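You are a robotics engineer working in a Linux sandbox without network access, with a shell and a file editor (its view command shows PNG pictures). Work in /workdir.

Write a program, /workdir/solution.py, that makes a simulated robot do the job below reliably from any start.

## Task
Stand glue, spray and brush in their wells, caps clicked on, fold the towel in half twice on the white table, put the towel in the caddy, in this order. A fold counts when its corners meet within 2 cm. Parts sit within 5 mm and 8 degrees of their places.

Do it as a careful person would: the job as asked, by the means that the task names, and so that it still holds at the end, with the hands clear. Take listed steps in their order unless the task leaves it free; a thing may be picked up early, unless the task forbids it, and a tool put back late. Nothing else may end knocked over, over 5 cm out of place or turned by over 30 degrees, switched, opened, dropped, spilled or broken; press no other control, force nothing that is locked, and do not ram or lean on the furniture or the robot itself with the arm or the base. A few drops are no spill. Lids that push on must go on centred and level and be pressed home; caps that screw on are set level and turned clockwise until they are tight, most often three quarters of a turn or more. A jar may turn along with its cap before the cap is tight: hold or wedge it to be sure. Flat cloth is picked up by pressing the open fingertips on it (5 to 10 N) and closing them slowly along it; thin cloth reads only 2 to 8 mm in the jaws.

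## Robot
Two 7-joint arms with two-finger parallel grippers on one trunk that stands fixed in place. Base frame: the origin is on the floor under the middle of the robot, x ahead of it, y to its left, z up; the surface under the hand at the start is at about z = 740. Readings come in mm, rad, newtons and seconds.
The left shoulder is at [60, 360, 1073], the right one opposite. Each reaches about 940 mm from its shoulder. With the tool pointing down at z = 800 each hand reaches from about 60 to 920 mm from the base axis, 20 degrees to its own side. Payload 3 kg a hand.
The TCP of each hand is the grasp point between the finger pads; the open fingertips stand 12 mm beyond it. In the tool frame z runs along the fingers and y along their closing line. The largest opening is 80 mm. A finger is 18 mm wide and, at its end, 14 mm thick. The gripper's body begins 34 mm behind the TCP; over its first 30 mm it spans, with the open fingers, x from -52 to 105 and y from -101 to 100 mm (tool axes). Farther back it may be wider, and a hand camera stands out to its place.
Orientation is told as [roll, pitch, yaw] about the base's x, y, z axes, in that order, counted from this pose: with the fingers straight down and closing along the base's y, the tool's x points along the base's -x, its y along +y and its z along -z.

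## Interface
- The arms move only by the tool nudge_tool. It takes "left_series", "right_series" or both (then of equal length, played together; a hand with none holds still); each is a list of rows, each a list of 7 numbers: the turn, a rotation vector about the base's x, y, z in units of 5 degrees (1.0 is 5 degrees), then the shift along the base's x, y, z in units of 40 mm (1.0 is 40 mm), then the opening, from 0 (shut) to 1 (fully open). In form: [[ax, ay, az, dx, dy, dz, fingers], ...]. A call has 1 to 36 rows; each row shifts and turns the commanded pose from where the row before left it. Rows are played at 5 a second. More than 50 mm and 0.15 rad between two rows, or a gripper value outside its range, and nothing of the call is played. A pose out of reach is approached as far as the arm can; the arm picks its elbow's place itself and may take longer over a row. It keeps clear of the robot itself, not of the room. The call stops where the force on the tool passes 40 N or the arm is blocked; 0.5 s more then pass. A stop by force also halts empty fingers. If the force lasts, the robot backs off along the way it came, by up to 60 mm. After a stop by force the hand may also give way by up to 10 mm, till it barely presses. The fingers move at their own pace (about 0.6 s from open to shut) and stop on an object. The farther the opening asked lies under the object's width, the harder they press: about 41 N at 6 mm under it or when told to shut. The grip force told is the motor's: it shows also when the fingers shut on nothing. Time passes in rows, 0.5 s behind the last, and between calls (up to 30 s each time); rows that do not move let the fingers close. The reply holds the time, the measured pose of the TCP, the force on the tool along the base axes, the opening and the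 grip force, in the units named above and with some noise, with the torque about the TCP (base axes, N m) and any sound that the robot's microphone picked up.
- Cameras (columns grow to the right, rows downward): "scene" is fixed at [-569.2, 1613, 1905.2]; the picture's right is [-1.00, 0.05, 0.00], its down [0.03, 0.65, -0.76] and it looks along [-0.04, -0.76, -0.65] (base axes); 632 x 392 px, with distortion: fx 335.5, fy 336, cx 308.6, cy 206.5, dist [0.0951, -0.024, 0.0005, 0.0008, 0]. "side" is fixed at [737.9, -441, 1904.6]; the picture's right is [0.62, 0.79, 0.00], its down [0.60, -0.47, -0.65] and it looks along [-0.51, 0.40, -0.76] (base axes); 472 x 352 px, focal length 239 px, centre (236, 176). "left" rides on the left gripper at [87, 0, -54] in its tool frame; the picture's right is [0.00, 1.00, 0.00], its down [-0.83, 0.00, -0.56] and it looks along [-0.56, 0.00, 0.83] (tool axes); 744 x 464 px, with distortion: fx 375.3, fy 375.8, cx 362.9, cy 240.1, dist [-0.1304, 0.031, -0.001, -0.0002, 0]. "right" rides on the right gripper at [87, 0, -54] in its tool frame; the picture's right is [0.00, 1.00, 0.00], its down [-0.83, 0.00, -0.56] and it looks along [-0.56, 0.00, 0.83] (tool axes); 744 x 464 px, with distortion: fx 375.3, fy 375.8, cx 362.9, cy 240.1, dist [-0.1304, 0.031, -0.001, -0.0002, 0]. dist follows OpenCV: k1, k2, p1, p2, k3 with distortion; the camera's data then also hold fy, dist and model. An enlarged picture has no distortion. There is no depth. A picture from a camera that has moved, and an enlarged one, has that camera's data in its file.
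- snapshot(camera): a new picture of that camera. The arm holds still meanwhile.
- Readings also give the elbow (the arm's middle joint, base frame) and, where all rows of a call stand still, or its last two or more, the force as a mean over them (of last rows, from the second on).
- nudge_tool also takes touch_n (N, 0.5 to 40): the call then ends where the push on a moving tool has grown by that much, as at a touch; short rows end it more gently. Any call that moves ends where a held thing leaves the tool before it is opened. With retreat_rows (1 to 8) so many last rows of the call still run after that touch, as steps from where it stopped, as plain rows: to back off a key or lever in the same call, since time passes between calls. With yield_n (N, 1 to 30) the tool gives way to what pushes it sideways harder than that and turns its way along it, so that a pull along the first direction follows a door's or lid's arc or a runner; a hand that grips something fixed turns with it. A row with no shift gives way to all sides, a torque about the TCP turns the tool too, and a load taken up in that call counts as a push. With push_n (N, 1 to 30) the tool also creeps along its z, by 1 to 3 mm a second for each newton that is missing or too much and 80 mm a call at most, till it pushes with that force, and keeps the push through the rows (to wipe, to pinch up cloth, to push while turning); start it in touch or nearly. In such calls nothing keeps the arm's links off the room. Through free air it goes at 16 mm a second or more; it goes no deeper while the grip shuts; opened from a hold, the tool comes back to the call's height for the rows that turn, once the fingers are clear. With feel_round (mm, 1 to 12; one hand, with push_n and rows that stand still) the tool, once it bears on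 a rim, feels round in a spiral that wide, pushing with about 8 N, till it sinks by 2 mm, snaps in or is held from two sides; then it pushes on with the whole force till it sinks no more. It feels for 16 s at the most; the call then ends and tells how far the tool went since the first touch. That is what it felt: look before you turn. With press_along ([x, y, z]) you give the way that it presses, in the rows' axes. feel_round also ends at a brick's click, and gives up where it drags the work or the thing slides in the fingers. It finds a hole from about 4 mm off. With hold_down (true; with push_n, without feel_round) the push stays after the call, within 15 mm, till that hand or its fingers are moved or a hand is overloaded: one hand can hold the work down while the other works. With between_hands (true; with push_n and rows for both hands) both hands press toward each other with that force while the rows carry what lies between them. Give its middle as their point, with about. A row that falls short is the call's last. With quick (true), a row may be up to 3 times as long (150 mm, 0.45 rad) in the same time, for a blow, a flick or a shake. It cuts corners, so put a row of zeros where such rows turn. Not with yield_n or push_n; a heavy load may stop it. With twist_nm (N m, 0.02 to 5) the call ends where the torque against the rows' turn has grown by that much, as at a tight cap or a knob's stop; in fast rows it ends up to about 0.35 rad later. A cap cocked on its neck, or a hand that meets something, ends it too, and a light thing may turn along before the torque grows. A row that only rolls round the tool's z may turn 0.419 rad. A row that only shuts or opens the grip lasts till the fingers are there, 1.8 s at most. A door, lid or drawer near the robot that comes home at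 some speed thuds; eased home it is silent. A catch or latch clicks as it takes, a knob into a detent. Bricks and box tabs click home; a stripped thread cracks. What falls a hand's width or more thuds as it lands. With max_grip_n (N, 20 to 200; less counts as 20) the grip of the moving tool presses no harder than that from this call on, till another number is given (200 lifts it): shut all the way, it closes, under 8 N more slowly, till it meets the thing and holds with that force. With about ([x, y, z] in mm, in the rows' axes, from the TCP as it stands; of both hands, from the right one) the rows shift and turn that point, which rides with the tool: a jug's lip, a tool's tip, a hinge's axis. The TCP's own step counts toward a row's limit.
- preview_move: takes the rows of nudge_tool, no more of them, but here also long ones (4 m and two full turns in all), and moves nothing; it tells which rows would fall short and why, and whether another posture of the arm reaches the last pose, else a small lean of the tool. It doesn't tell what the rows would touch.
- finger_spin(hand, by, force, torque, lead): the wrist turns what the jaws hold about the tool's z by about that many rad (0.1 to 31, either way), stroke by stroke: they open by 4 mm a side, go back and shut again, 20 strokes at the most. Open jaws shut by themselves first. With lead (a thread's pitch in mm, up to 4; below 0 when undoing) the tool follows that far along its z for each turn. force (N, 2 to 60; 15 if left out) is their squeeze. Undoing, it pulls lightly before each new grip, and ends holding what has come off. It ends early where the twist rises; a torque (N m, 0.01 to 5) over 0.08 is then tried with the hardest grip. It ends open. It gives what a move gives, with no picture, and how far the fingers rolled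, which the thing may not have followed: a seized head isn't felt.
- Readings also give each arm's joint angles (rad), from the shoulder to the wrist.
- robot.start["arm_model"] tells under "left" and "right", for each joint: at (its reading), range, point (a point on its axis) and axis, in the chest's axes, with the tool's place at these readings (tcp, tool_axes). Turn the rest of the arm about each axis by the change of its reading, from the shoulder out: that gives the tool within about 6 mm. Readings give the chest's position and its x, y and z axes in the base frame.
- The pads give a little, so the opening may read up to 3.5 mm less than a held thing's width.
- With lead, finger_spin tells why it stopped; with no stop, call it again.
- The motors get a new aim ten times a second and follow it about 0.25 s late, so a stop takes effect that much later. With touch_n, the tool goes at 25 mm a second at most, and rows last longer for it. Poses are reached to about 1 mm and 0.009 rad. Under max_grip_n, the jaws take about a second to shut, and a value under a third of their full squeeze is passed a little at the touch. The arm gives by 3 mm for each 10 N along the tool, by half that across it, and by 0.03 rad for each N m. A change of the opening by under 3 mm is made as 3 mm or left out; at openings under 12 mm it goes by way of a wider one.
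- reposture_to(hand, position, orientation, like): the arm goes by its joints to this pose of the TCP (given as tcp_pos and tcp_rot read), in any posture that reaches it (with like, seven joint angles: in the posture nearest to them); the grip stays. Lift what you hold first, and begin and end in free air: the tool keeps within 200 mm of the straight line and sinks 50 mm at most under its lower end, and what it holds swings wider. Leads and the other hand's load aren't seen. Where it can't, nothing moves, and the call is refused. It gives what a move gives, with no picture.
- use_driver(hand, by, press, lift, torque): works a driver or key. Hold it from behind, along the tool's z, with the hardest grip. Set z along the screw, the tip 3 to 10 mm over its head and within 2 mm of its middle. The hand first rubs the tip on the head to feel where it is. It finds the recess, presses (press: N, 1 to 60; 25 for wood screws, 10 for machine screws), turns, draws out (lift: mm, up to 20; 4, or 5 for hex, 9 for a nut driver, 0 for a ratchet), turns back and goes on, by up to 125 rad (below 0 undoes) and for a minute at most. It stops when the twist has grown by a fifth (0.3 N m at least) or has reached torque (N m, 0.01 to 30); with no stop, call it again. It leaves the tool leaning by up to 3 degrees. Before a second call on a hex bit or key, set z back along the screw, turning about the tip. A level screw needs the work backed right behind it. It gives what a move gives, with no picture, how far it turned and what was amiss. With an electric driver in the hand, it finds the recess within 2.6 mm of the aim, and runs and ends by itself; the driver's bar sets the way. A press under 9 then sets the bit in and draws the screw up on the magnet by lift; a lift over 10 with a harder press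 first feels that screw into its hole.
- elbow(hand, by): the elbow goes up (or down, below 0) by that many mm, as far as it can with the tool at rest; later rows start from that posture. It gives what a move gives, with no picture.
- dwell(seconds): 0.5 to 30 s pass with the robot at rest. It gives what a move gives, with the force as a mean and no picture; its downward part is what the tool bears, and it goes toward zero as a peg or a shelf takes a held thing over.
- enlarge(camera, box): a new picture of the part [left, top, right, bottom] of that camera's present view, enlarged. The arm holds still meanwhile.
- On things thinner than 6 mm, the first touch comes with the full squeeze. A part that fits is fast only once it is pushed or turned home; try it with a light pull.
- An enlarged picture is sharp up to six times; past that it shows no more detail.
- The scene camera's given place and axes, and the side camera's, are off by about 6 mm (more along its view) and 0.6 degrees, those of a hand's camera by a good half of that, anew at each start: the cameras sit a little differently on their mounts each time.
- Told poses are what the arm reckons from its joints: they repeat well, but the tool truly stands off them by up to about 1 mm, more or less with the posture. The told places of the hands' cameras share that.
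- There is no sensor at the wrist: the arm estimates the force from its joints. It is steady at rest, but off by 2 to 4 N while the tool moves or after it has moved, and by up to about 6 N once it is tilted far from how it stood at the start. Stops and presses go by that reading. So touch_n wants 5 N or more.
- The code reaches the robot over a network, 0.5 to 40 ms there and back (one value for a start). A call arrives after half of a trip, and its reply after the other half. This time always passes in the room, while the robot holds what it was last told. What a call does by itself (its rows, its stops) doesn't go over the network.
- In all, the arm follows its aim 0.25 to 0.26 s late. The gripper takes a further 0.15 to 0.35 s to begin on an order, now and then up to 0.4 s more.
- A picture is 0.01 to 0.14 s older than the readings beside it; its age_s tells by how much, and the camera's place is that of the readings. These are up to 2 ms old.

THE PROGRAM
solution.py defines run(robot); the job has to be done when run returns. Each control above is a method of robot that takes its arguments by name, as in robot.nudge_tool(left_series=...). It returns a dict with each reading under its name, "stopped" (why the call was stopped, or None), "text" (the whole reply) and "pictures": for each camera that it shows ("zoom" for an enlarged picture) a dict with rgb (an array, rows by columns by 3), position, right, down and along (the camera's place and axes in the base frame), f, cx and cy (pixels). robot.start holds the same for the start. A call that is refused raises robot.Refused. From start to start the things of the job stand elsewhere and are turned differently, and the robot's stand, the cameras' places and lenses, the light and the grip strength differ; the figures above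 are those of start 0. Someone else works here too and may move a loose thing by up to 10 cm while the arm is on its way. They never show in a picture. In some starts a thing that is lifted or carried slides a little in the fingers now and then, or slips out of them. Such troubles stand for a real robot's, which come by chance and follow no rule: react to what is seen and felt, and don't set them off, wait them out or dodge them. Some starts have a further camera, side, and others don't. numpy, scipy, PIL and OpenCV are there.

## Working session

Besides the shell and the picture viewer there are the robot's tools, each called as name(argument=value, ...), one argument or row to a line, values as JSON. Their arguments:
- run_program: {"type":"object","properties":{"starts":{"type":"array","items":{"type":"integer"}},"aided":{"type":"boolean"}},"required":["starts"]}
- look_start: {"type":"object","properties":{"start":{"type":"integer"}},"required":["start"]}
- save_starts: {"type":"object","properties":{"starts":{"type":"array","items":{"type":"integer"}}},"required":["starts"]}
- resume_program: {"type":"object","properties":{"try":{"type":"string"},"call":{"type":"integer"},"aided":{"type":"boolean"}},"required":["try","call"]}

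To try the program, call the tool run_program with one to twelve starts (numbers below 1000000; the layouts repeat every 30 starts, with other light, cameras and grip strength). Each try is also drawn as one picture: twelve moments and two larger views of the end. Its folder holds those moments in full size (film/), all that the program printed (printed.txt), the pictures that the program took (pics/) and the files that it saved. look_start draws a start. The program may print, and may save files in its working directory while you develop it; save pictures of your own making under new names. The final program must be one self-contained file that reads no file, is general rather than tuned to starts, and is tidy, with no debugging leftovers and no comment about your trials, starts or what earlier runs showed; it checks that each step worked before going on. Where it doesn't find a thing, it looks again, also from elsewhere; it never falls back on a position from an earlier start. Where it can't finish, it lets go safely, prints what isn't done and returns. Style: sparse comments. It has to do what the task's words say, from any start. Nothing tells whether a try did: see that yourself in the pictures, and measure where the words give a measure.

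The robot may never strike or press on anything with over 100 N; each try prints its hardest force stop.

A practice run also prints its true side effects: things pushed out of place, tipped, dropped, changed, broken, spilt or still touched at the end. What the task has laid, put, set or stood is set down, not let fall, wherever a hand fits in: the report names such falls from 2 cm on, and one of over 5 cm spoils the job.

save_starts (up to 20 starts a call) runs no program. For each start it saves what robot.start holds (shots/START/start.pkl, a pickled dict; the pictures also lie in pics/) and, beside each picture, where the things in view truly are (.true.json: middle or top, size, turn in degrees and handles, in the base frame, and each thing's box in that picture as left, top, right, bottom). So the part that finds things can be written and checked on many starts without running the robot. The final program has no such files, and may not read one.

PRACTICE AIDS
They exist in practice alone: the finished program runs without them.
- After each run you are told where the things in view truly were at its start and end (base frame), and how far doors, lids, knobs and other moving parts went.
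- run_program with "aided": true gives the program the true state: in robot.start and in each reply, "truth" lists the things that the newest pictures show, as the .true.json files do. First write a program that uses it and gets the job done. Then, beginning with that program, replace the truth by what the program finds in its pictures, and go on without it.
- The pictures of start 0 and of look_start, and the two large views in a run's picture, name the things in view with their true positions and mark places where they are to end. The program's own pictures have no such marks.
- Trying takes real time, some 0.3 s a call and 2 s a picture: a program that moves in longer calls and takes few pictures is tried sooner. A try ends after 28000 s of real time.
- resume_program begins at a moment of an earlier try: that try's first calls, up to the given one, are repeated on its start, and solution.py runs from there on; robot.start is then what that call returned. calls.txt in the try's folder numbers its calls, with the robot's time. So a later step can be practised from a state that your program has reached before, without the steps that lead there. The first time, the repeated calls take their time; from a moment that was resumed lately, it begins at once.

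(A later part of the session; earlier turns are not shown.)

```bash
cd /workdir && ls && wc -l src/*.py dev/*.py | tail -60 && cat dev/mk.sh
```

```text
dev
pics
runs
shots
solution.py
src
start0
view
     4 dev/e46.py
    19 dev/e47.py
     7 dev/e48.py
    21 dev/e49.py
    22 dev/e5.py
     6 dev/e50.py
    22 dev/e51.py
    24 dev/e52.py
    10 dev/e53.py
    24 dev/e54.py
     5 dev/e55.py
    17 dev/e56.py
    27 dev/e57.py
    12 dev/e58.py
    33 dev/e59.py
    53 dev/e6.py
    16 dev/e7.py
   147 dev/e8.py
    28 dev/e9.py
    61 dev/fit0.py
    24 dev/fit1.py
    31 dev/fit2.py
    60 dev/fit3.py
     6 dev/full.py
    46 dev/hf.py
    10 dev/layout.py
    30 dev/layout2.py
    41 dev/lib.py
    20 dev/lint.py
    15 dev/mont.py
    48 dev/old_g_fold.py
    13 dev/rect.py
    11 dev/rs.py
    13 dev/sm.py
    15 dev/t1.py
    18 dev/t10.py
    10 dev/t11.py
    18 dev/t12.py
    16 dev/t13.py
    21 dev/t14.py
    28 dev/t15.py
    28 dev/t16.py
    29 dev/t17.py
    13 dev/t18.py
     7 dev/t2.py
     7 dev/t3.py
     5 dev/t4.py
    13 dev/t5.py
    55 dev/t6.py
    24 dev/t7.py
    20 dev/t8.py
    19 dev/t9.py
    14 dev/tips.py
    14 dev/tops.py
     9 dev/tops2.py
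    14 dev/truth0.py
    31 dev/tw.py
    72 dev/tw2.py
    24 dev/xp.py
  4624 total
#!/bin/bash
cd /workdir; cat src/*.py dev/dbg.py $(for n in "$@"; do echo dev/$n.py; done) > solution.py; python3 dev/lint.py solution.py
```

```bash
cd /workdir && cat src/g_fold.py
```

```text
    # ------------------------------------------------------------ folding

    def midline(self, sheet, way, insets):
        """Middle, heading and length of the line across `way` that halves the towel, less an inset at each end."""
        far, near = sheet.ends(way)
        left, right = ((far[h] + near[h]) / 2 for h in HANDS)
        left, right = left + insets[0] * unit(right - left), right + insets[1] * unit(left - right)
        return (left + right) / 2, heading(left - right) % 360, norm(left - right)

    def lay(self, span, tilts, y, rolls=(25, 45), beyond=35):
        """Legs that let the hanging halves down beyond the table's edge and draw them over it, which straightens their hems."""
        edge = self.bench.near
        end = max(edge + 240, 550)
        path = [(edge + 140, 930, 0.5), (edge - beyond, 930, 1), *[(edge - beyond, 930, 1)] * 3, (edge - beyond, 825, 1),
                (edge + 110, 815, 1), (edge + 150, 810, 0.9), (end - 62, 795, 0.45), (end - 22, 772, 0.2), (end, 762, 0)]
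        return [{h: (p, turn((0, 1, 0), part * roll) @ axes)
                 for roll, (h, (p, axes)) in zip(rolls, abreast(vec(x, y, z), 90, span, tilts).items())} for x, z, part in path]

    def lane_fits(self, legs):
        """Whether the left hand, and the cloth's side beside it, pass the caddy."""
        poses = [leg["left"] for leg in legs]
        between = [pose for a, b in zip(poses, poses[1:]) for pose in sweep("left", a, b, 3)]
        side = np.linspace(at(poses[1][0], PRESS), at(poses[-1][0], PRESS), 14) + (20, 18, 0)
        return (self.bench.caddy.level(side, 18).max() == TABLE
                and all(self.bench.room(pose, 30, self.bench.things(), 12) > 5 for pose in between))

    def lane(self, *lay):
        return next((y for y in np.arange(70 - lay[0] / 2, -400, -10) if self.lane_fits(self.lay(*lay[:2], y, *lay[2:]))), -400)

    def fold(self, middle, across, span, lean):
        """Lifts the towel by its midline, turns it parallel to the table's edge and lays it down; tells if both hands kept it."""
        rig = self.rig
        top, over = at(middle, 930), vec(480, self.lane(span, lean), 930)
        self.go([abreast(top, across, span, lean) | {"speed": 110}]
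                + [abreast(top + f * (over - top), across + f * (90 - across), span, lean)
                   for f in np.linspace(0, 1, 2 + int(abs(across - 90) / 16))[1:]], speed=130, spin=0.11)
        log('HANG', [rig.width(h) for h in HANDS]); rel(rig, 'hang')  #D
        kept = self.holding(HANDS)
        options = itertools.product((35, 22, 10), ((25, 45), (45, 45), (10, 55)), (lean, (lean[0] / 2, 1.2 * lean[1]), (-20, lean[1])))
        lays = (self.lay(span, tilts, self.lane(span, tilts, rolls, beyond), rolls, beyond) for beyond, rolls, tilts in options)
        legs = next((legs for legs in lays if rig.can(legs, 40)), None) or self.lay(span, lean, over[1])
        log('  lane', round(legs[0]['left'][0][1] - span / 2), [angles(h, *legs[1][h]).round().tolist() for h in HANDS], 'beyond', round(self.bench.near - legs[1]['left'][0][0]))  #D
        stop = rig.play(legs, speed=130, spin=0.11) if kept else True
        if stop:
            rig.play(legs[-4:], speed=130, spin=0.11)
        log('LAID', stop); rel(rig, 'laid')  #D
        kept = self.holding(HANDS)
        self.place = (rig.aim["left"][0] + rig.aim["right"][0]) / 2 - (70, 0, 0)
        self.let_go(HANDS, 30, (10, 0, 0))
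        return kept

    def hover(self, poses, jaw):
        """Stops just over the poses; returns for each hand where to aim and the force that it reads in free air."""
        rig = self.rig
        self.go(self.approach(poses) + [{h: (p + 14 * UP, None, jaw) for h, (p, _) in poses.items()} | {"speed": 100}])
        return {h: (p + np.clip(rig.aim[h][0] - rig.pos(h), -2, 2), rig.force(h)[2]) for h, (p, _) in poses.items()}

    def bear(self, h, p, free, force):
        """Sets the fingertips on the cloth with a force."""
        rig = self.rig
        if p is not None:
            rig.move(h, p + UP, speed=30)
        for _ in range(3):
            surplus = rig.force(h)[2] - free - force
            if abs(surplus) < 2:
                break
            rig.shift(h, 0.36 * surplus * UP, speed=25)

    def first_fold(self, sheet):
        middle, across, span = self.midline(sheet, sheet.axis(vec(1, 0, 0)), (16, 16))
        poses = abreast(at(middle, PRESS), across, span, (0, 0))
        mark('fold1', [p for p, _ in poses.values()]); c = tc(self.rig)  #D
        if not self.nip(poses, 44):
            self.let_go(HANDS)
            return False
        kept = self.fold(middle, across, span, (0, 0))
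        pairlog(self.rig, c, across)  #D
        return kept

    def second_fold(self, sheet):
        """The right hand takes the folded side; the left one bites the open side until its opening tells of both layers."""
        rig, lean = self.rig, (-19, -19)
        middle, across, span = self.midline(sheet, sheet.lengthwise(), (38, 12))
        poses = abreast(at(middle, PRESS + 3), across, span, lean)
        mark('fold2', [p for p, _ in poses.values()]); c = tc(self.rig)  #D
        marks = self.hover(poses, 44)
        self.bear("right", *marks["right"], 11)
        rig.grip("right", 0, max_grip_n=20)
        rig.shift("right", 18 * UP, speed=40)
        take(rig, c, 'right')  #D
        self.bear("left", *marks["left"], 12)
        for attempt in range(3):
            rig.grip("left", 0, max_grip_n=20)
            take(rig, c, 'left')  #D
            down = {h: (rig.aim[h][0],) for h in HANDS}
            rig.play([abreast(at(middle, 775), across, span, lean)], speed=60)
            take(rig, c, 'up')  #D
            if rig.width("left") > 2.65 or attempt == 2:
                break
            rig.play([down], speed=40)
            rig.grip("left", 44)
            self.bear("left", None, marks["left"][1], 12)
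        kept = self.fold(middle, across, span, lean)
        rel(rig, 'PACKET')  #D
        return kept

    def rise(self, packet, corner):
        """The height of the packet's open corner, from a second, low view of it."""
        out = unit(corner - packet.middle)
        axes = tool(heading(out), -12)
        pose = at(corner - 330 * out, TABLE + 145) - axes @ LENS, axes
        if self.rig.reaches("right", self.rig.route("right", self.rig.aim["right"], pose, 900)):
            self.rig.travel("right", *pose, FULL, height=900)
            seen = find_sheet(self.rig.look("right"), self.bench.far, reach=520)
            if seen:
                further, flatter = seen.grazing(out) - packet.grazing(out)
                return 2 + further / flatter
        log('NOTE no rise view')  #D
        return 0.0

    def even(self, packet, slack):
        """Whether the layers end together at the packet's open corner, and lie down there."""
        corner = min(packet.box, key=lambda p: p @ vec(1, -1, 0))
        u = packet.view.project(at(corner + 15 * unit(packet.middle - corner), TABLE + 5)); self.rig.call('enlarge', camera='right', box=[int(u[0] - 80), int(u[1] - 50), int(u[0] + 80), int(u[1] + 50)])  #D
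        log('EVEN', packet.sides.round(1), round(packet.ragged(corner)), round(100 * packet.creased(corner), 1))  #D
        if packet.sides.sum() > 328 + slack or packet.ragged(corner) > 14 + slack or packet.creased(corner) > 0.04 + slack / 200:
            return False
        rise = self.rise(packet, corner)
        log('EVEN rise', round(rise, 1))  #D
        return rise < 19 + slack

    def run(self):
        sheet = self.look()
        for attempt in range(6):
            sheet = self.spread(sheet)
            log('FLAT at call', _N[0], self.rig.read['time'])  #D
            for folds, fold in enumerate((self.first_fold, self.second_fold), 1):
                kept = fold(sheet)
                sheet = self.look(420)
                log('FOLDED', folds, 'at call', _N[0], kept, sheet.shaped(folds), sheet.sides.round(), round(sheet.area, 3), sheet.blunt().round())  #D
                if not (kept and sheet.shaped(folds)):
                    break
            else:
                if self.even(sheet, attempt):
                    return
            if sheet.shaped(folds, 4) and self.unfold(sheet):
                sheet = self.look()
        raise Failed("the towel could not be folded evenly")
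```

```bash
cd /workdir && cat src/f_towel.py
```

```text
# ---------------------------------------------------------------- the towel's outline

WIDTH = 315.0
PRESS = 751.0


class Tip:
    """A point of the outline that juts out, with the two straight stretches that leave it."""

    def __init__(self, border, k):
        self.p, self.arms, self.runs, middles, wobble = border[k], [], [], [], []
        for way in (1, -1):
            side = border[(k + way * np.arange(6, 345)) % len(border)]
            middle = side[:30].mean(0)
            arm = np.linalg.svd(side[:30] - middle)[2][0]
            arm *= np.sign(arm @ (middle - self.p))
            wobble.append(np.std((side[:30] - middle) @ np.cross(arm, UP)))
            bends = [abs((side[:n] - side[0]) @ np.cross(unit(side[n] - side[0]), UP)).max() > 2.5 + n / 60
                     for n in range(20, len(side), 4)]
            self.runs.append(side[16 + 4 * (bends + [True]).index(True)] - self.p)
            self.arms.append(arm)
            middles.append(middle)
        self.angle = (heading(self.arms[1]) - heading(self.arms[0])) % 360
        along = np.linalg.lstsq(np.c_[self.arms[0], -self.arms[1]], middles[1] - middles[0], rcond=None)[0]
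        self.blunt = np.linalg.norm(border - middles[0] - along[0] * self.arms[0], axis=1).min()
        self.wobble = max(wobble)
        self.chance = (0.1 + 0.85 * math.exp(-((self.angle - 90) / 15) ** 2) * math.exp(-(self.wobble / 2.5) ** 2))

    def normal(self, k):
        return np.cross(self.arms[k], UP) * (1 - 2 * k)

    def holds(self):
        """Places to nip it, each with the way out over the edge and its worth."""
        out = -unit(self.arms[0] + self.arms[1])
        along = 18 / math.tan(math.radians(min(self.angle, 100) / 2))
        beside = [(self.p + along * self.arms[k], self.normal(k), 1.0) for k in (0, 1)]
        return beside + [(self.p - 4 * out, out, 0.85)]


class Sheet:
    """The towel's outline on the table, counter-clockwise in steps of a millimetre."""

    def __init__(self, view, chart, blob, whole):
        self.view, self.whole, self.area = view, whole, blob.sum() * chart.cell ** 2 / WIDTH ** 2
        self.middle = at(chart.place(np.argwhere(blob).mean(0)[::-1])[0], 0)
        line = ndimage.gaussian_filter1d(np.pad(chart.place(outline(blob)), ((0, 0), (0, 1))), 1.5, axis=0, mode="wrap")
        way = np.r_[0, np.cumsum(np.linalg.norm(np.diff(line, axis=0), axis=1))]
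        self.border = np.column_stack([np.interp(np.arange(way[-1]), way, column) for column in line.T])
        self.tips = [Tip(self.border, k) for k in self.bends(22, 145)]
        self.box = np.pad(cv2.boxPoints(cv2.minAreaRect(self.border[:, :2].astype(np.float32))), ((0, 0), (0, 1))).astype(float)
        self.sides = np.sort([norm(self.box[k] - self.box[1]) for k in (0, 2)])
        self.corners = np.array([self.border[np.argmax(self.border @ (b - self.box.mean(0)))] for b in self.box])

    def bends(self, arm, angle):
        """Where the outline, taken over arms of that length, juts out with less than that angle."""
        ahead, behind = (np.roll(self.border, k, 0) - self.border for k in (-arm, arm))
        bend = np.degrees(np.arctan2(behind[:, 1], behind[:, 0]) - np.arctan2(ahead[:, 1], ahead[:, 0])) % 360
        return np.flatnonzero((bend == ndimage.minimum_filter1d(bend, 2 * arm - 3, mode="wrap")) & (bend < angle))

    def ragged(self, corner):
        """How far apart the corners of the layers are that show near a corner."""
        tips = [p for p in self.border[self.bends(4, 152)] if norm(p - corner) < 70]
        return max((norm(a - b) for a, b in itertools.combinations(tips, 2)), default=0.0)

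    def creased(self, corner):
        """The steepest shading on the cloth near a corner."""
        chart = Chart(corner[:2] - 90, corner[:2] + 90, 1.0)
        light = cv2.GaussianBlur(np.log(self.view.sample(self.view.image, chart.points(TABLE + 5)).mean(2) + 0.02), (0, 0), 1.5)
        cloth = cv2.fillPoly(np.zeros(light.shape, np.uint8), [chart.index(self.border)[:, ::-1].astype(np.int32)], 1)
        return np.percentile(np.hypot(*np.gradient(light))[ndimage.distance_transform_edt(cloth) > 9], 99)

    def grazing(self, out):
        """How far the outline goes in a direction, and how far the ray that grazes it there runs for each mm that it falls."""
        reach = (self.border @ out).max()
        return vec(reach, (reach - self.view.eye @ out) / (self.view.eye[2] - TABLE - 2))

    def squared(self, corner):
        """Where the straight parts of the two sides that lead to a corner would meet."""
        k = np.linalg.norm(self.border - corner, axis=1).argmin()
        lines = [cv2.fitLine(self.border[(k + way * np.arange(22, 110)) % len(self.border), :2].astype(np.float32),
                             cv2.DIST_L1, 0, 0.01, 0.01)[:, 0] for way in (1, -1)]
        along = np.linalg.lstsq(np.c_[lines[0][:2], -lines[1][:2]], lines[1][2:] - lines[0][2:], rcond=None)[0]
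        return at(lines[0][2:] + along[0] * lines[0][:2], 0)

    def ends(self, way):
        """The far and the near corners along a way, each by the hand on whose side it lies."""
        corners = sorted(map(self.squared, self.corners), key=lambda p: -p @ way)
        return [dict(zip(HANDS, sorted(pair, key=lambda p: p @ np.cross(way, UP)))) for pair in (corners[:2], corners[2:])]

    def axis(self, wish):
        """The direction of a side that comes nearest to the wished one."""
        return max((unit(a - b) for a, b in zip(self.box, np.roll(self.box, 1, 0))), key=lambda way: way @ wish)

    def lengthwise(self):
        way = unit(max((self.box[k] - self.box[1] for k in (0, 2)), key=norm))
        return way if way[1] > 0 else -way

    def blunt(self):
        """How far each corner falls short of the rectangle round the towel."""
        return np.linalg.norm(self.box - self.corners, axis=1)

    def shear(self):
        far, near = self.ends(self.axis(vec(1, 0, 0)))
        return sum(near[h] - far[h] for h in HANDS) @ unit(far["left"] - far["right"] + near["left"] - near["right"]) / 2

    def shaped(self, folds, slack=1.0):
        """Whether it has the size of a towel with so many even folds."""
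        sides = WIDTH / vec(1 + (folds > 0), 1 + (folds > 1))
        return (abs(self.sides - sides - 1.5).max() < 9 * slack and self.area * 2 ** folds > 1 - 0.07 * slack
                and self.blunt().max() < 45 * slack)


def find_sheet(view, far, z=TABLE + 2, reach=400):
    chart = Chart(view.eye[:2] - reach, (min(view.eye[0] + reach, far), view.eye[1] + reach), 1.0)
    level = chart.points(z)
    orange = view.sample(255 * (view.tones["orange"] & view.open).astype(np.uint8), level) > 127
    found = blobs(cv2.morphologyEx(orange.astype(np.uint8), cv2.MORPH_CLOSE, np.ones((3, 3))), 6000)
    if not found:
        return None
    unseen = ndimage.binary_dilation(view.sample(view.open.astype(np.uint8), level) == 0, iterations=4)
    return Sheet(view, chart, ndimage.binary_fill_holes(found[0]), not (unseen & found[0]).any())


# ---------------------------------------------------------------- handling the towel

def nip_axes(out, side, tilt=0.0, dip=3.0):
    """Fingers closing across an edge that faces `out`, the outer one lower, the camera to the left (1) or right (-1)."""
    return turn(np.cross(UP, out), dip) @ tool(heading(out) - 90 * side, tilt)


def gap(poses, opening=44):
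    """The least distance between the two hands."""
    left, right = (p + hand_points(opening) @ axes.T for p, axes in poses.values())
    return cKDTree(left).query(right, distance_upper_bound=60)[0].min()


def abreast(middle, across, span, tilts, turns=(0, 0)):
    """Both hands with their cameras outward; `across` is the heading from the right one to the left one."""
    return {h: (middle + SIDE[h] * toward(across) * span / 2, tool(across - 180 * (h == "left") + turns[k], tilts[k]))
            for k, h in enumerate(HANDS)}


def raised(poses, z, apart=0.0):
    middle = np.mean([p for p, _ in poses.values()], 0)
    return {h: (at(p + apart * unit(p - middle), z), axes) for h, (p, axes) in poses.items()}


class Folder:
    def __init__(self, bench):
        self.bench, self.rig = bench, bench.rig
        self.place = vec(bench.near + 220, -230, 0)
        self.start = max(bench.near + 20, 372)
        self.side = next((y for y in range(70, -150, -5) if self.side_fits(y)), -150)
        self.laid = False

    # ------------------------------------------------------------ room and reach

    def fits(self, h, p, axes, opening=44):
        if not (within_reach(h, p, axes) and within_reach(h, at(p, 860), axes)):
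            return False
        skin = hand_points(opening)
        points = p + skin @ axes.T
        fingers = skin[:, 2] > -12
        return (self.bench.caddy.level(points[fingers], 8).max() == TABLE and points[fingers, 0].min() > self.bench.near + 2
                and self.bench.headroom(points[~fingers], self.bench.things(), 10) > 5)

    def side_fits(self, y):
        """Whether the towel's left side, and the left hand on it, stay clear of the caddy."""
        side = np.linspace((self.start - 20, y, PRESS), (self.start + WIDTH + 40, y, PRESS), 14)
        return self.bench.caddy.level(side, 22).max() == TABLE and all(
            self.bench.room((p + (0, 10, 12), tool(-90)), 44, self.bench.things(), 15) > 5 for p in side)

    def leaning(self, middle, across, span):
        """The least outward lean that keeps the wrists apart and the hands within reach."""
        least = np.clip((250 - span) / 8, 0, 17)
        options = [(-min(least + extra, 20), -least) for extra in (0, 6, 12, 18)]
        return next((tilts for tilts in options if within_reach("left", *abreast(middle, across, span, tilts)["left"])), options[-1])

    def grips(self, h, holds, yaw, least):
        """Poses for nipping at one of the holds, each with its worth, the best first."""
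        found = []
        for (p, out, worth), side in itertools.product(holds, (-1, 1)):
            change = abs(wrap(heading(out) - 90 * side - yaw))
            if change < 100:
                for tilt in (-least, -least - 9, -20):
                    pose = (at(p - 12 * out, PRESS - 0.1 * tilt), nip_axes(out, side, max(tilt, -20), 1))
                    if self.fits(h, *pose):
                        found.append((worth * (1 - (change / 200) ** 2), pose))
                        break
        return sorted(found, key=lambda grip: -grip[0])

    # ------------------------------------------------------------ looking and gripping

    def stand_by(self, h):
        p = vec(430, 280, 1000) if h == "left" else vec(450, -480, 980)
        if norm(self.rig.aim[h][0] - p) > 5:
            self.rig.travel(h, p, tool(-90 * SIDE[h]), FULL, height=930)

    def make_way(self, h):
        self.part()
        self.rig.straighten(OTHER[h])
        self.stand_by(OTHER[h])
        self.rig.straighten(h)

    def look(self, height=500):
        self.make_way("right")
        around = itertools.cycle([(0, 0, 0), (0, -200, 0), (0, 200, 0)])
        for attempt in range(5):
            p = np.clip(self.place, (400, -450, 0), (620, 50, 0))
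            view = self.bench.overlook("right", p, min(height + 60 * attempt, 600), 90 - 45 * (attempt % 3))
            sheet = find_sheet(view, self.bench.far)
            self.place = sheet.middle if sheet else vec(self.bench.near + 220, -230, 0) + next(around)
            if sheet and sheet.whole:
                draw_sheet(self.rig, view, sheet)  #D
                return sheet
        raise Failed("the towel was not found")

    def approach(self, poses):
        return self.rig.glide(raised(poses, 890, 25)) + [raised(poses, 815)]

    def go(self, legs, **options):
        stop = self.rig.play(legs, **options)
        if stop:
            raise Failed(f"the hands were stopped: {stop}")

    def press(self, poses, jaw, force=8):
        """Sets the open fingertips on the cloth with about 8 N."""
        rig = self.rig
        self.go(self.approach(poses) + [{h: (p + 14 * UP, None, jaw) for h, (p, _) in poses.items()} | {"speed": 100}])
        lag = {h: np.clip(rig.aim[h][0] - rig.pos(h), -2, 2) for h in poses}
        free = {h: rig.force(h)[2] for h in poses}
        rig.play([{h: (p + lag[h] + 3.5 * UP,) for h, (p, _) in poses.items()}], speed=30)
        push = {h: rig.force(h)[2] - free[h] for h in poses}
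        rig.play([{h: (rig.aim[h][0] + (0.3 * (push[h] - force) if push[h] > 4.5 else -1.1 - 0.3 * force) * UP,) for h in poses}], speed=25)
        X['before'] = {h: round(rig.force(h)[2] - free[h], 1) for h in poses}  #D

    def nip(self, poses, jaw=40, force=8):
        """Pinches the cloth up; returns whether every hand holds it."""
        rig = self.rig
        self.press(poses, jaw, force)
        rig.play([{h: (None, None, 0) for h in poses}], max_grip_n=40)
        rig.play([{h: (rig.aim[h][0] + 3 * UP, None, 0) for h in poses}, {**{h: () for h in poses}, "rows": 2}], max_grip_n=200)
        niplog(rig, poses, X['before'])  #D
        return self.holding(poses)

    def holding(self, hands):
        return all(self.rig.width(h) > 0.8 for h in hands)

    def let_go(self, hands, jaw=30, away=(0, 0, 0)):
        rig = self.rig
        rig.play([{h: (None, None, jaw) for h in hands}])
        rig.play([{h: (rig.aim[h][0] + away,) for h in hands},
                  {h: (at(rig.aim[h][0] + away, max(rig.aim[h][0][2], 795)),) for h in hands}], speed=100)

    def part(self):
        """Takes the hands up and apart."""
        rig = self.rig
        if max(rig.aim[h][0][2] for h in HANDS) < 880:
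            rig.play([{h: (p + (0, -40 * (h == "right"), 0), axes) for h, (p, axes) in raised(rig.aim, 890, 15).items()}])

    # ------------------------------------------------------------ spreading

    def drape(self, poses, length, end):
        """Draws the hanging cloth over the table toward the robot, then away from it, and leaves it there."""
        top = TABLE + length + 25
        x = max(end - length - 110, 280)
        self.rig.play([poses(590, top + 5), poses(590, top + 5) | {"rows": 4}, poses(530, top - 35), poses(450, top - 80),
                       poses(375, top - 150), poses(x + 40, top - 40), poses(x, top + 5)], speed=200)
        path = [(x + 40, top - 30), (x + 130, top - 50), (end - 55, 798), (end - 25, 778), (end, 768)]
        self.rig.play([poses(*point) for point in path], speed=220)
        self.let_go(poses(0, 0), away=(20, 0, 0))
        self.iron(lambda ahead, z: poses(end + 23 + ahead, z))

    def iron(self, poses, back=35):
        """The front fingertip skims the cloth, turns over what is folded back from a crease, and presses it flat."""
        def tip(ahead, z, speed):
            return {h: (p + 5 * (axes[2, 2] + 1) ** 0.5 * UP, axes, 44) for h, (p, axes) in poses(ahead - 36, z).items()} | {"speed": speed}

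        self.rig.play([tip(-back, 795, 150), tip(-back, 762, 100), tip(5 - back, 756.5, 30), tip(-8, 756.5, 40), tip(5, 758, 40),
                       tip(15, 753, 25), tip(15, 753, 25), tip(15, 815, 120)])

    def smooth(self, corner, out, blunt):
        """Strokes out a corner that is turned up."""
        for h in HANDS[::-1]:
            for _, (p, axes) in self.grips(h, [(corner - 22 * out, out, 1)], easy_yaw(h, corner), 0)[:1]:
                mark('smooth', [p])  #D
                self.make_way(h)
                self.go(self.approach({h: (p - 40 * out, axes)}))
                return self.iron(lambda ahead, z: {h: (at(corner + (ahead - 12) * out, z), axes)}, 1.45 * blunt + 3)

    def by_one(self, pose, **nip):
        """Hangs the towel from one place, which leaves a true corner trailing."""
        rig, end, y = self.rig, min(self.start + 440, self.bench.far - 85), self.side - WIDTH / 2
        mark('one', [pose[0]])  #D
        if not self.nip({"right": pose}, **nip):
            self.let_go(["right"])
            return False
        rig.move("right", at(pose[0], 900))
        rig.play([{"right": pose} for pose in sweep("right", rig.aim["right"], (vec(420, y, 1080), tool(90)))])
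        self.drape(lambda x, z: {"right": (vec(x, y, z), tool(90))}, 380, end)
        self.place, self.laid = vec(end - 210, y, 0), True
        return True

    def by_tip(self, sheet):
        for tip in sorted(sheet.tips, key=lambda tip: -tip.chance - norm(tip.p - sheet.middle) / 200):
            for _, pose in self.grips("right", tip.holds(), 50, 0)[:1]:
                return self.by_one(pose)
        raise Failed("no part of the towel can be gripped")

    def unfold(self, sheet):
        """Hangs a folded towel from the open corner of its top layer alone."""
        corner = min(sheet.corners, key=lambda p: p @ vec(2, -1, 0))
        p = at(corner + 42 * unit(sheet.middle - corner), PRESS + 2)
        return any(self.by_one((p, tool(90)), jaw=jaw, force=force) for jaw, force in ((30, 6), (40, 8)))

    def pairs(self, sheet):
        """Pairs of holds with how much nearer to flat the towel is likely to get by them."""
        square = abs(sheet.sides - WIDTH).max() < 15 and sheet.area > 0.8
        chance = {tip: max(tip.chance, square * (0.9 - np.linalg.norm(sheet.box - tip.p, axis=1).min() / 80))
                  * (1 if not self.laid or tip.p[0] < sheet.middle[0] else 0.7) for tip in sheet.tips}
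        for a, b in itertools.combinations(sheet.tips, 2):
            span = norm(a.p - b.p)
            joined = any(norm(one.p + run - other.p) < 25 for one, other in ((a, b), (b, a)) for run in one.runs)
            both = chance[a] * chance[b]
            worth = (0.25 * max(chance[a], chance[b]) + 0.05) * min(span / WIDTH, 1)
            if abs(span - WIDTH + 5) < 20 and (joined or square):
                worth += max(both, 0.4 * max(chance[a], chance[b]))
            else:
                worth += both * (0.15 if span > WIDTH + 15 else 0.5)
            yield worth, a.holds(), b.holds()
        for tip, k in itertools.product(sheet.tips, (0, 1)):
            length, along = norm(tip.runs[k]), unit(tip.runs[k])
            if 150 < length < WIDTH + 10:
                out = np.cross(along, UP) * (1 - 2 * k)
                yield 0.75 * chance[tip] * length / WIDTH, tip.holds(), [(tip.p + (length - 15) * along, out, 1.0)]

    def best_pair(self, sheet):
        rig, found = self.rig, []
        for worth, *pair in self.pairs(sheet):
            for holds in (pair, pair[::-1]):
                line = holds[0][0][0] - holds[1][0][0]
                skew = wrap(heading(line) - 90)
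                if norm(line) > 125 and abs(skew) < 108:
                    least = np.clip((250 - norm(line)) / 8, 0, 17)
                    grips = [self.grips(h, options, skew - 90 * SIDE[h], least) for h, options in zip(HANDS, holds)]
                    both = [(worth * a * b * (1 - (skew / 400) ** 2), {"left": left, "right": right})
                            for (a, left), (b, right) in itertools.product(*grips)]
                    found += sorted((each for each in both if gap(each[1]) > 18), key=lambda each: -each[0])[:3]
        for worth, poses in sorted(found, key=lambda pair: -pair[0])[:24]:
            if rig.can(self.approach(poses) + [poses] + self.hoist(poses), 120):
                log('  pair', round(worth, 2))  #D
                return poses
        return None

    def hoist(self, poses):
        """Legs that lift both hands from their holds to side by side over the free part of the table."""
        left, right = (p for p, _ in poses.values())
        across, span = 90 + wrap(heading(left - right) - 90), norm(left - right)
        own = [angles(h, *poses[h]) for h in HANDS]
        middle = vec(430, self.side - max(span, WIDTH) / 2, 1060)
        first = np.r_[(left + right)[:2] / 2, 830, across, span, own[0][1], own[1][1],
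                      wrap(own[0][0] - across + 180), wrap(own[1][0] - across)]
        last = np.r_[middle, 90, span, self.leaning(middle, 90, span), 0, 0]
        return [abreast(q[:3], q[3], q[4], q[5:7], q[7:]) for q in np.linspace(first, last, 4)]

    def by_pair(self, poses):
        """Lifts the towel by two holds, draws it taut between them and lays it down again."""
        rig = self.rig
        mark('two', [p for p, _ in poses.values()])  #D
        if not self.nip(poses):
            return self.let_go(HANDS)
        rig.play(self.hoist(poses), spin=0.12)
        middle, span = (rig.aim["left"][0] + rig.aim["right"][0]) / 2, norm(rig.aim["left"][0] - rig.aim["right"][0])
        last = np.r_[middle, 90, span, self.leaning(middle, 90, span)]
        rig.play([abreast(last[:3], 90, 1.45 * WIDTH, last[5:7])], touch_n=7)
        if not self.holding(HANDS): log('NOTE lost')  #D
        taut = norm(rig.pos("left") - rig.pos("right"))
        log('TAUT', round(span), round(taut), rig.force('left'), rig.force('right'), rig.width('left'), rig.width('right'))  #D
        span = min(taut - 8, self.side - self.bench.right - 125)
        y = min(self.side - 15 - span / 2, max(self.side - WIDTH / 2 - 20, self.bench.right + 125 + span / 2))
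        length = math.hypot(300, max(0, 290 - taut)) if taut < 340 else 260
        end = self.start + min(length - 10, 320)
        tilts = self.leaning(vec(end, y, 762), 90, span)
        rig.play([abreast(last[:3], 90, span, last[5:7])], speed=60)
        self.drape(lambda x, z: abreast(vec(x, y, z), 90, span, tilts), length, end)
        self.place, self.laid = vec(end - 135, y, 0), True

    def curl(self, sheet):
        """How far the near corners stand off the table: seen from low beyond, they jut out past the near edge."""
        way = sheet.axis(vec(1, 0, 0))
        axes = tool(heading(way) + 180, 0)
        pose = at(sheet.middle + min(230, 775 - sheet.middle[0]) * way, TABLE + 280) - axes @ LENS, axes
        if self.rig.reaches("right", self.rig.route("right", self.rig.aim["right"], pose, 900)):
            self.rig.travel("right", *pose, FULL, height=900)
            seen = find_sheet(self.rig.look("right"), self.bench.far, reach=520)
            if seen:
                corners = sorted(seen.corners, key=lambda p: p @ way)[:2]
                log('CURL', [round((seen.squared(p) - p) @ way, 1) for p in sorted(corners, key=lambda p: -p[1])], 'shear', round(sheet.shear()), seen.whole)  #D
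                return max((seen.squared(p) - p) @ way for p in corners)
        log('NOTE no curl view')  #D
        return 0.0

    def spread(self, sheet):
        """Works on the towel until it lies flat and open, with the corners that will end on top lying down."""
        stroked, flaws = False, 0
        for attempt in range(28):
            flat, blunt = sheet.shaped(0), sheet.blunt()
            cornered = flat and blunt.max() < (15 if attempt < 16 else 22)
            if cornered and self.curl(sheet) < 6 + 1.5 * flaws and abs(sheet.shear()) < 11 + 2 * flaws:
                return sheet
            flaws += cornered
            stroked = flat and not (cornered or stroked)
            if stroked:
                for corner, short in zip(sheet.box[blunt >= 15], blunt[blunt >= 15]):
                    self.smooth(corner, unit(corner - sheet.middle), short)
            elif poses := self.best_pair(sheet):
                self.by_pair(poses)
            else:
                self.by_tip(sheet)
            sheet = self.look()
        raise Failed("the towel could not be spread out")
```

```bash
cd /workdir && cat src/a_base.py
```

```text
"""Stow glue, spray and brush in the caddy, fold the towel twice and lay it in the tray."""
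import functools
import itertools
import math
import re

import cv2
import numpy as np
from scipy import ndimage
from scipy.optimize import least_squares
from scipy.spatial import cKDTree
from scipy.spatial.transform import Rotation

HANDS = ("left", "right")
SIDE = {"left": 1.0, "right": -1.0}
OTHER = {"left": "right", "right": "left"}
DOWN = np.diag([-1.0, 1.0, -1.0])
UP = np.array([0.0, 0.0, 1.0])
TABLE = 740.0
TIP = 12.0
FULL = 80.0
LENS = np.array([87.0, 0.0, -54.0])


class Failed(Exception):
    """A step that could not be brought about."""


# ---------------------------------------------------------------- geometry

def vec(*v):
    return np.array(v, float)


def norm(v):
    return float(np.linalg.norm(v))


def unit(v):
    return np.asarray(v, float) / max(norm(v), 1e-9)


def at(p, z):
    return vec(p[0], p[1], z)


def heading(v):
    return math.degrees(math.atan2(v[1], v[0]))


def toward(degrees):
    return vec(math.cos(math.radians(degrees)), math.sin(math.radians(degrees)), 0)


def wrap(degrees, period=360.0):
    return (degrees + period / 2) % period - period / 2


def turn(axis, degrees):
    return Rotation.from_rotvec(unit(axis) * degrees, degrees=True).as_matrix()


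def tool(yaw=0.0, tilt=0.0, roll=0.0):
    """Tool axes; a positive tilt swings the fingers toward the camera's side."""
    return Rotation.from_euler("xyz", [roll, tilt, yaw], degrees=True).as_matrix() @ DOWN


def twist(a, b):
    return Rotation.from_matrix(b @ a.T).as_rotvec()


def spun(rotvec):
    return Rotation.from_rotvec(rotvec).as_matrix()


def shoulder(h):
    return vec(60, 360 * SIDE[h], 1073)


def angles(h, p, axes):
    """Yaw, tilt and roll of a tool, the yaw counted within the range of that hand's wrist."""
    roll, tilt, yaw = Rotation.from_matrix(axes @ DOWN).as_euler("xyz", degrees=True)
    middle = heading(p - shoulder(h)) - 45 * SIDE[h]
    return vec(middle + wrap(yaw - middle), tilt, roll)


def stretch(h, p, axes):
    """How far the wrist has to be from the shoulder for this pose."""
    flange = p - 210 * axes[:, 2] - shoulder(h)
    along = flange @ axes[:, 2]
    return math.hypot(norm(flange - along * axes[:, 2]) - 88, along)


def within_reach(h, p, axes, wrist=155):
    middle = heading(p - shoulder(h)) - 45 * SIDE[h]
    return 218 < stretch(h, p, axes) < 692 and abs(angles(h, p, axes)[0] - middle) < wrist


def sweep(h, start, end, count=None):
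    """Poses that lead from one pose to another the way round that the wrist allows."""
    a, b = angles(h, *start), angles(h, *end)
    count = count or max(1, math.ceil(max(abs(b - a)) / 40))
    return [(start[0] + f * (end[0] - start[0]), tool(*(a + f * (b - a)))) for f in np.linspace(0, 1, count + 1)[1:]]


def climb(score, start, steps, rounds):
    """Pattern search for the best score; the steps are halved after each round."""
    best, top = vec(*start), score(vec(*start))
    for moves in (np.diag(steps) / 2 ** k for k in range(rounds)):
        for _ in range(12):
            value, trial = max(((score(best + m), best + m) for m in (*moves, *-moves)), key=lambda t: t[0])
            if value <= top:
                break
            top, best = value, trial
    return best, top


# ---------------------------------------------------------------- motion

class Rig:
    """Absolute, straight moves on top of the robot's relative rows."""

    def __init__(self, robot):
        self.robot = robot
        self.read = robot.start
        self.aim, self.clicks = {}, 0
        self.jaw = {h: min(FULL, self.width(h)) for h in HANDS}
        self.cameras = {}
        for h in HANDS:
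            self.sync(h)

    def pos(self, h):
        return vec(*self.read[h + "_tcp_pos"])

    def axes(self, h):
        return Rotation.from_euler("xyz", self.read[h + "_tcp_rot"]).as_matrix() @ DOWN

    def pose(self, h):
        return self.pos(h), self.axes(h)

    def width(self, h):
        return float(self.read[h + "_gripper_width"])

    def force(self, h):
        return vec(*self.read[h + "_wrist_force"])

    def joints(self, h):
        return vec(*self.read[h + "_joint angles"])

    def sync(self, h):
        self.aim[h] = self.pose(h)

    def call(self, name, **args):
        reply = getattr(self.robot, name)(**args)
        if "left_tcp_pos" in reply:
            self.read = reply
        self.clicks += len(re.findall("heard:.*(?:snap|click)", reply["text"]))
        return reply

    def rows(self, legs, speed, spin):
        """Rows for legs of the form {hand: (position, axes, opening)}; None keeps a value."""
        hands = [h for h in HANDS if any(h in leg for leg in legs)]
        state = {h: (*self.aim[h], self.jaw[h]) for h in hands}
        rows = {h: [] for h in hands}
        for leg in legs:
            count, goal = leg.get("rows", 1), {}
            for h in hands:
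                wish = (*leg.get(h, ()), None, None, None)
                goal[h] = tuple(old if new is None else new for old, new in zip(state[h], wish))
                count = max(count, math.ceil(norm(goal[h][0] - state[h][0]) * 5 / leg.get("speed", speed) - 1e-6),
                            math.ceil(norm(twist(state[h][1], goal[h][1])) / spin - 1e-6))
            for h in hands:
                step = [*np.degrees(twist(state[h][1], goal[h][1])) / (5 * count),
                        *(goal[h][0] - state[h][0]) / (40 * count)]
                jaws = np.linspace(state[h][2], goal[h][2], count + 1)[1:] if leg.get("slow") else [goal[h][2]] * count
                rows[h] += [[*map(float, step), float(np.clip(j / FULL, 0, 1))] for j in jaws]
            state = goal
        return rows

    def play(self, legs, speed=230.0, spin=0.145, **options):
        """Runs the legs; returns why they were stopped, or None."""
        rows = self.rows(legs, speed, spin)
        total = len(next(iter(rows.values())))
        size = math.ceil(total / math.ceil(total / 36))
        for first in range(0, total, size):
            part = {h: r[first:first + size] for h, r in rows.items()}
            reply = self.call("nudge_tool", **{h + "_series": r for h, r in part.items()}, **options)
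            stop = reply["stopped"] or ("out of reach" if "hand out of reach" in reply["text"] else None)
            last = re.search(r"stopped in row (\d+)", reply["text"])
            for h, r in part.items():
                p, axes = self.aim[h]
                for row in r:
                    p = p + 40 * vec(*row[3:6])
                    axes = Rotation.from_rotvec(5 * vec(*row[:3]), degrees=True).as_matrix() @ axes
                self.aim[h] = (p, axes)
                self.jaw[h] = FULL * r[min(int(last[1]) if last else 36, len(r)) - 1][6]
                astray = norm(p - self.pos(h)) > 8 + 0.5 * norm(self.force(h))
                if astray and not stop and "push_n" not in options: log('NOTE desync', h, (p - self.pos(h)).round())  #D
                if stop or astray or "push_n" in options:
                    self.sync(h)
            if stop:
                return stop
        return None

    def move(self, h, p=None, axes=None, jaw=None, **options):
        return self.play([{h: (p, axes, jaw)}], **options)

    def shift(self, h, by, **options):
        return self.move(h, self.aim[h][0] + by, **options)

    def grip(self, h, jaw, **options):
        self.play([{h: (None, None, jaw)}], **options)
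        return self.width(h)

    def wait(self, seconds):
        self.call("dwell", seconds=seconds)

    def can(self, legs, stride=1e4):
        """Whether the arms could play the legs; short strides tell it more surely."""
        rows = self.rows(legs, 5 * stride, stride / 300)
        try:
            return "every row is in reach" in self.call("preview_move", **{h + "_series": r for h, r in rows.items()})["text"]
        except self.robot.Refused:
            return False

    def reaches(self, h, poses):
        return self.can([{h: pose} for pose in poses])

    def route(self, h, start, end, height):
        """Up to a height, across and down."""
        over = [(at(p, max(p[2], height)), axes) for p, axes in (start, end)]
        poses = [over[0], *sweep(h, *over), end]
        return [b for a, b in zip([start, *poses], poses) if norm(a[0] - b[0]) + norm(twist(a[1], b[1])) > 1e-4] or [end]

    def straighten(self, h):
        """Brings an empty arm's elbow back on top once the shoulder has wandered round."""
        if abs(self.joints(h)[2]) > 1.1:
            self.move(h, at(self.aim[h][0], max(self.aim[h][0][2], 960)))
            p, axes = self.aim[h]
            swing, yaw = np.radians([-heading(p - shoulder(h)), angles(h, p, axes)[0]]) * SIDE[h]
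            try:
                self.call("reposture_to", hand=h, position=self.read[h + "_tcp_pos"], orientation=self.read[h + "_tcp_rot"],
                          like=[float(swing), 0.3, 0, 2.2, 0, 0.9, float(swing + yaw)])
            except self.robot.Refused as refusal:
                log('NOTE reposture refused', refusal)  #D
                self.call("elbow", hand=h, by=150)
            log('NOTE straightened', h, self.joints(h).round(1))  #D
            self.sync(h)

    def travel(self, h, p, axes, jaw=None, height=910.0, **options):
        legs = [{h: pose} for pose in self.route(h, self.aim[h], (p, axes), height)]
        legs[min(1, len(legs) - 1)][h] += (jaw,)
        stop = self.play(legs, **options)
        if stop:
            self.shift(h, 30 * UP, speed=60)
            raise Failed(f"the {h} hand was stopped on its way: {stop}")

    def glide(self, poses):
        """Legs that take the hands to their poses together, each in a straight line."""
        return [dict(zip(poses, step)) for step in zip(*(sweep(h, self.aim[h], poses[h], 4) for h in poses))]

    def park(self, h):
        self.straighten(h)
        self.travel(h, vec(330, 560 * SIDE[h], 1020), tool(), FULL)

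    def look(self, h):
        self.wait(0.5)
        view = View(self.call("snapshot", camera=h)["pictures"][h])
        if h not in self.cameras:
            self.cameras[h] = Camera(view, *self.pose(h))
        return self.cameras[h].placed(view, *self.pose(h), self.width(h))
```

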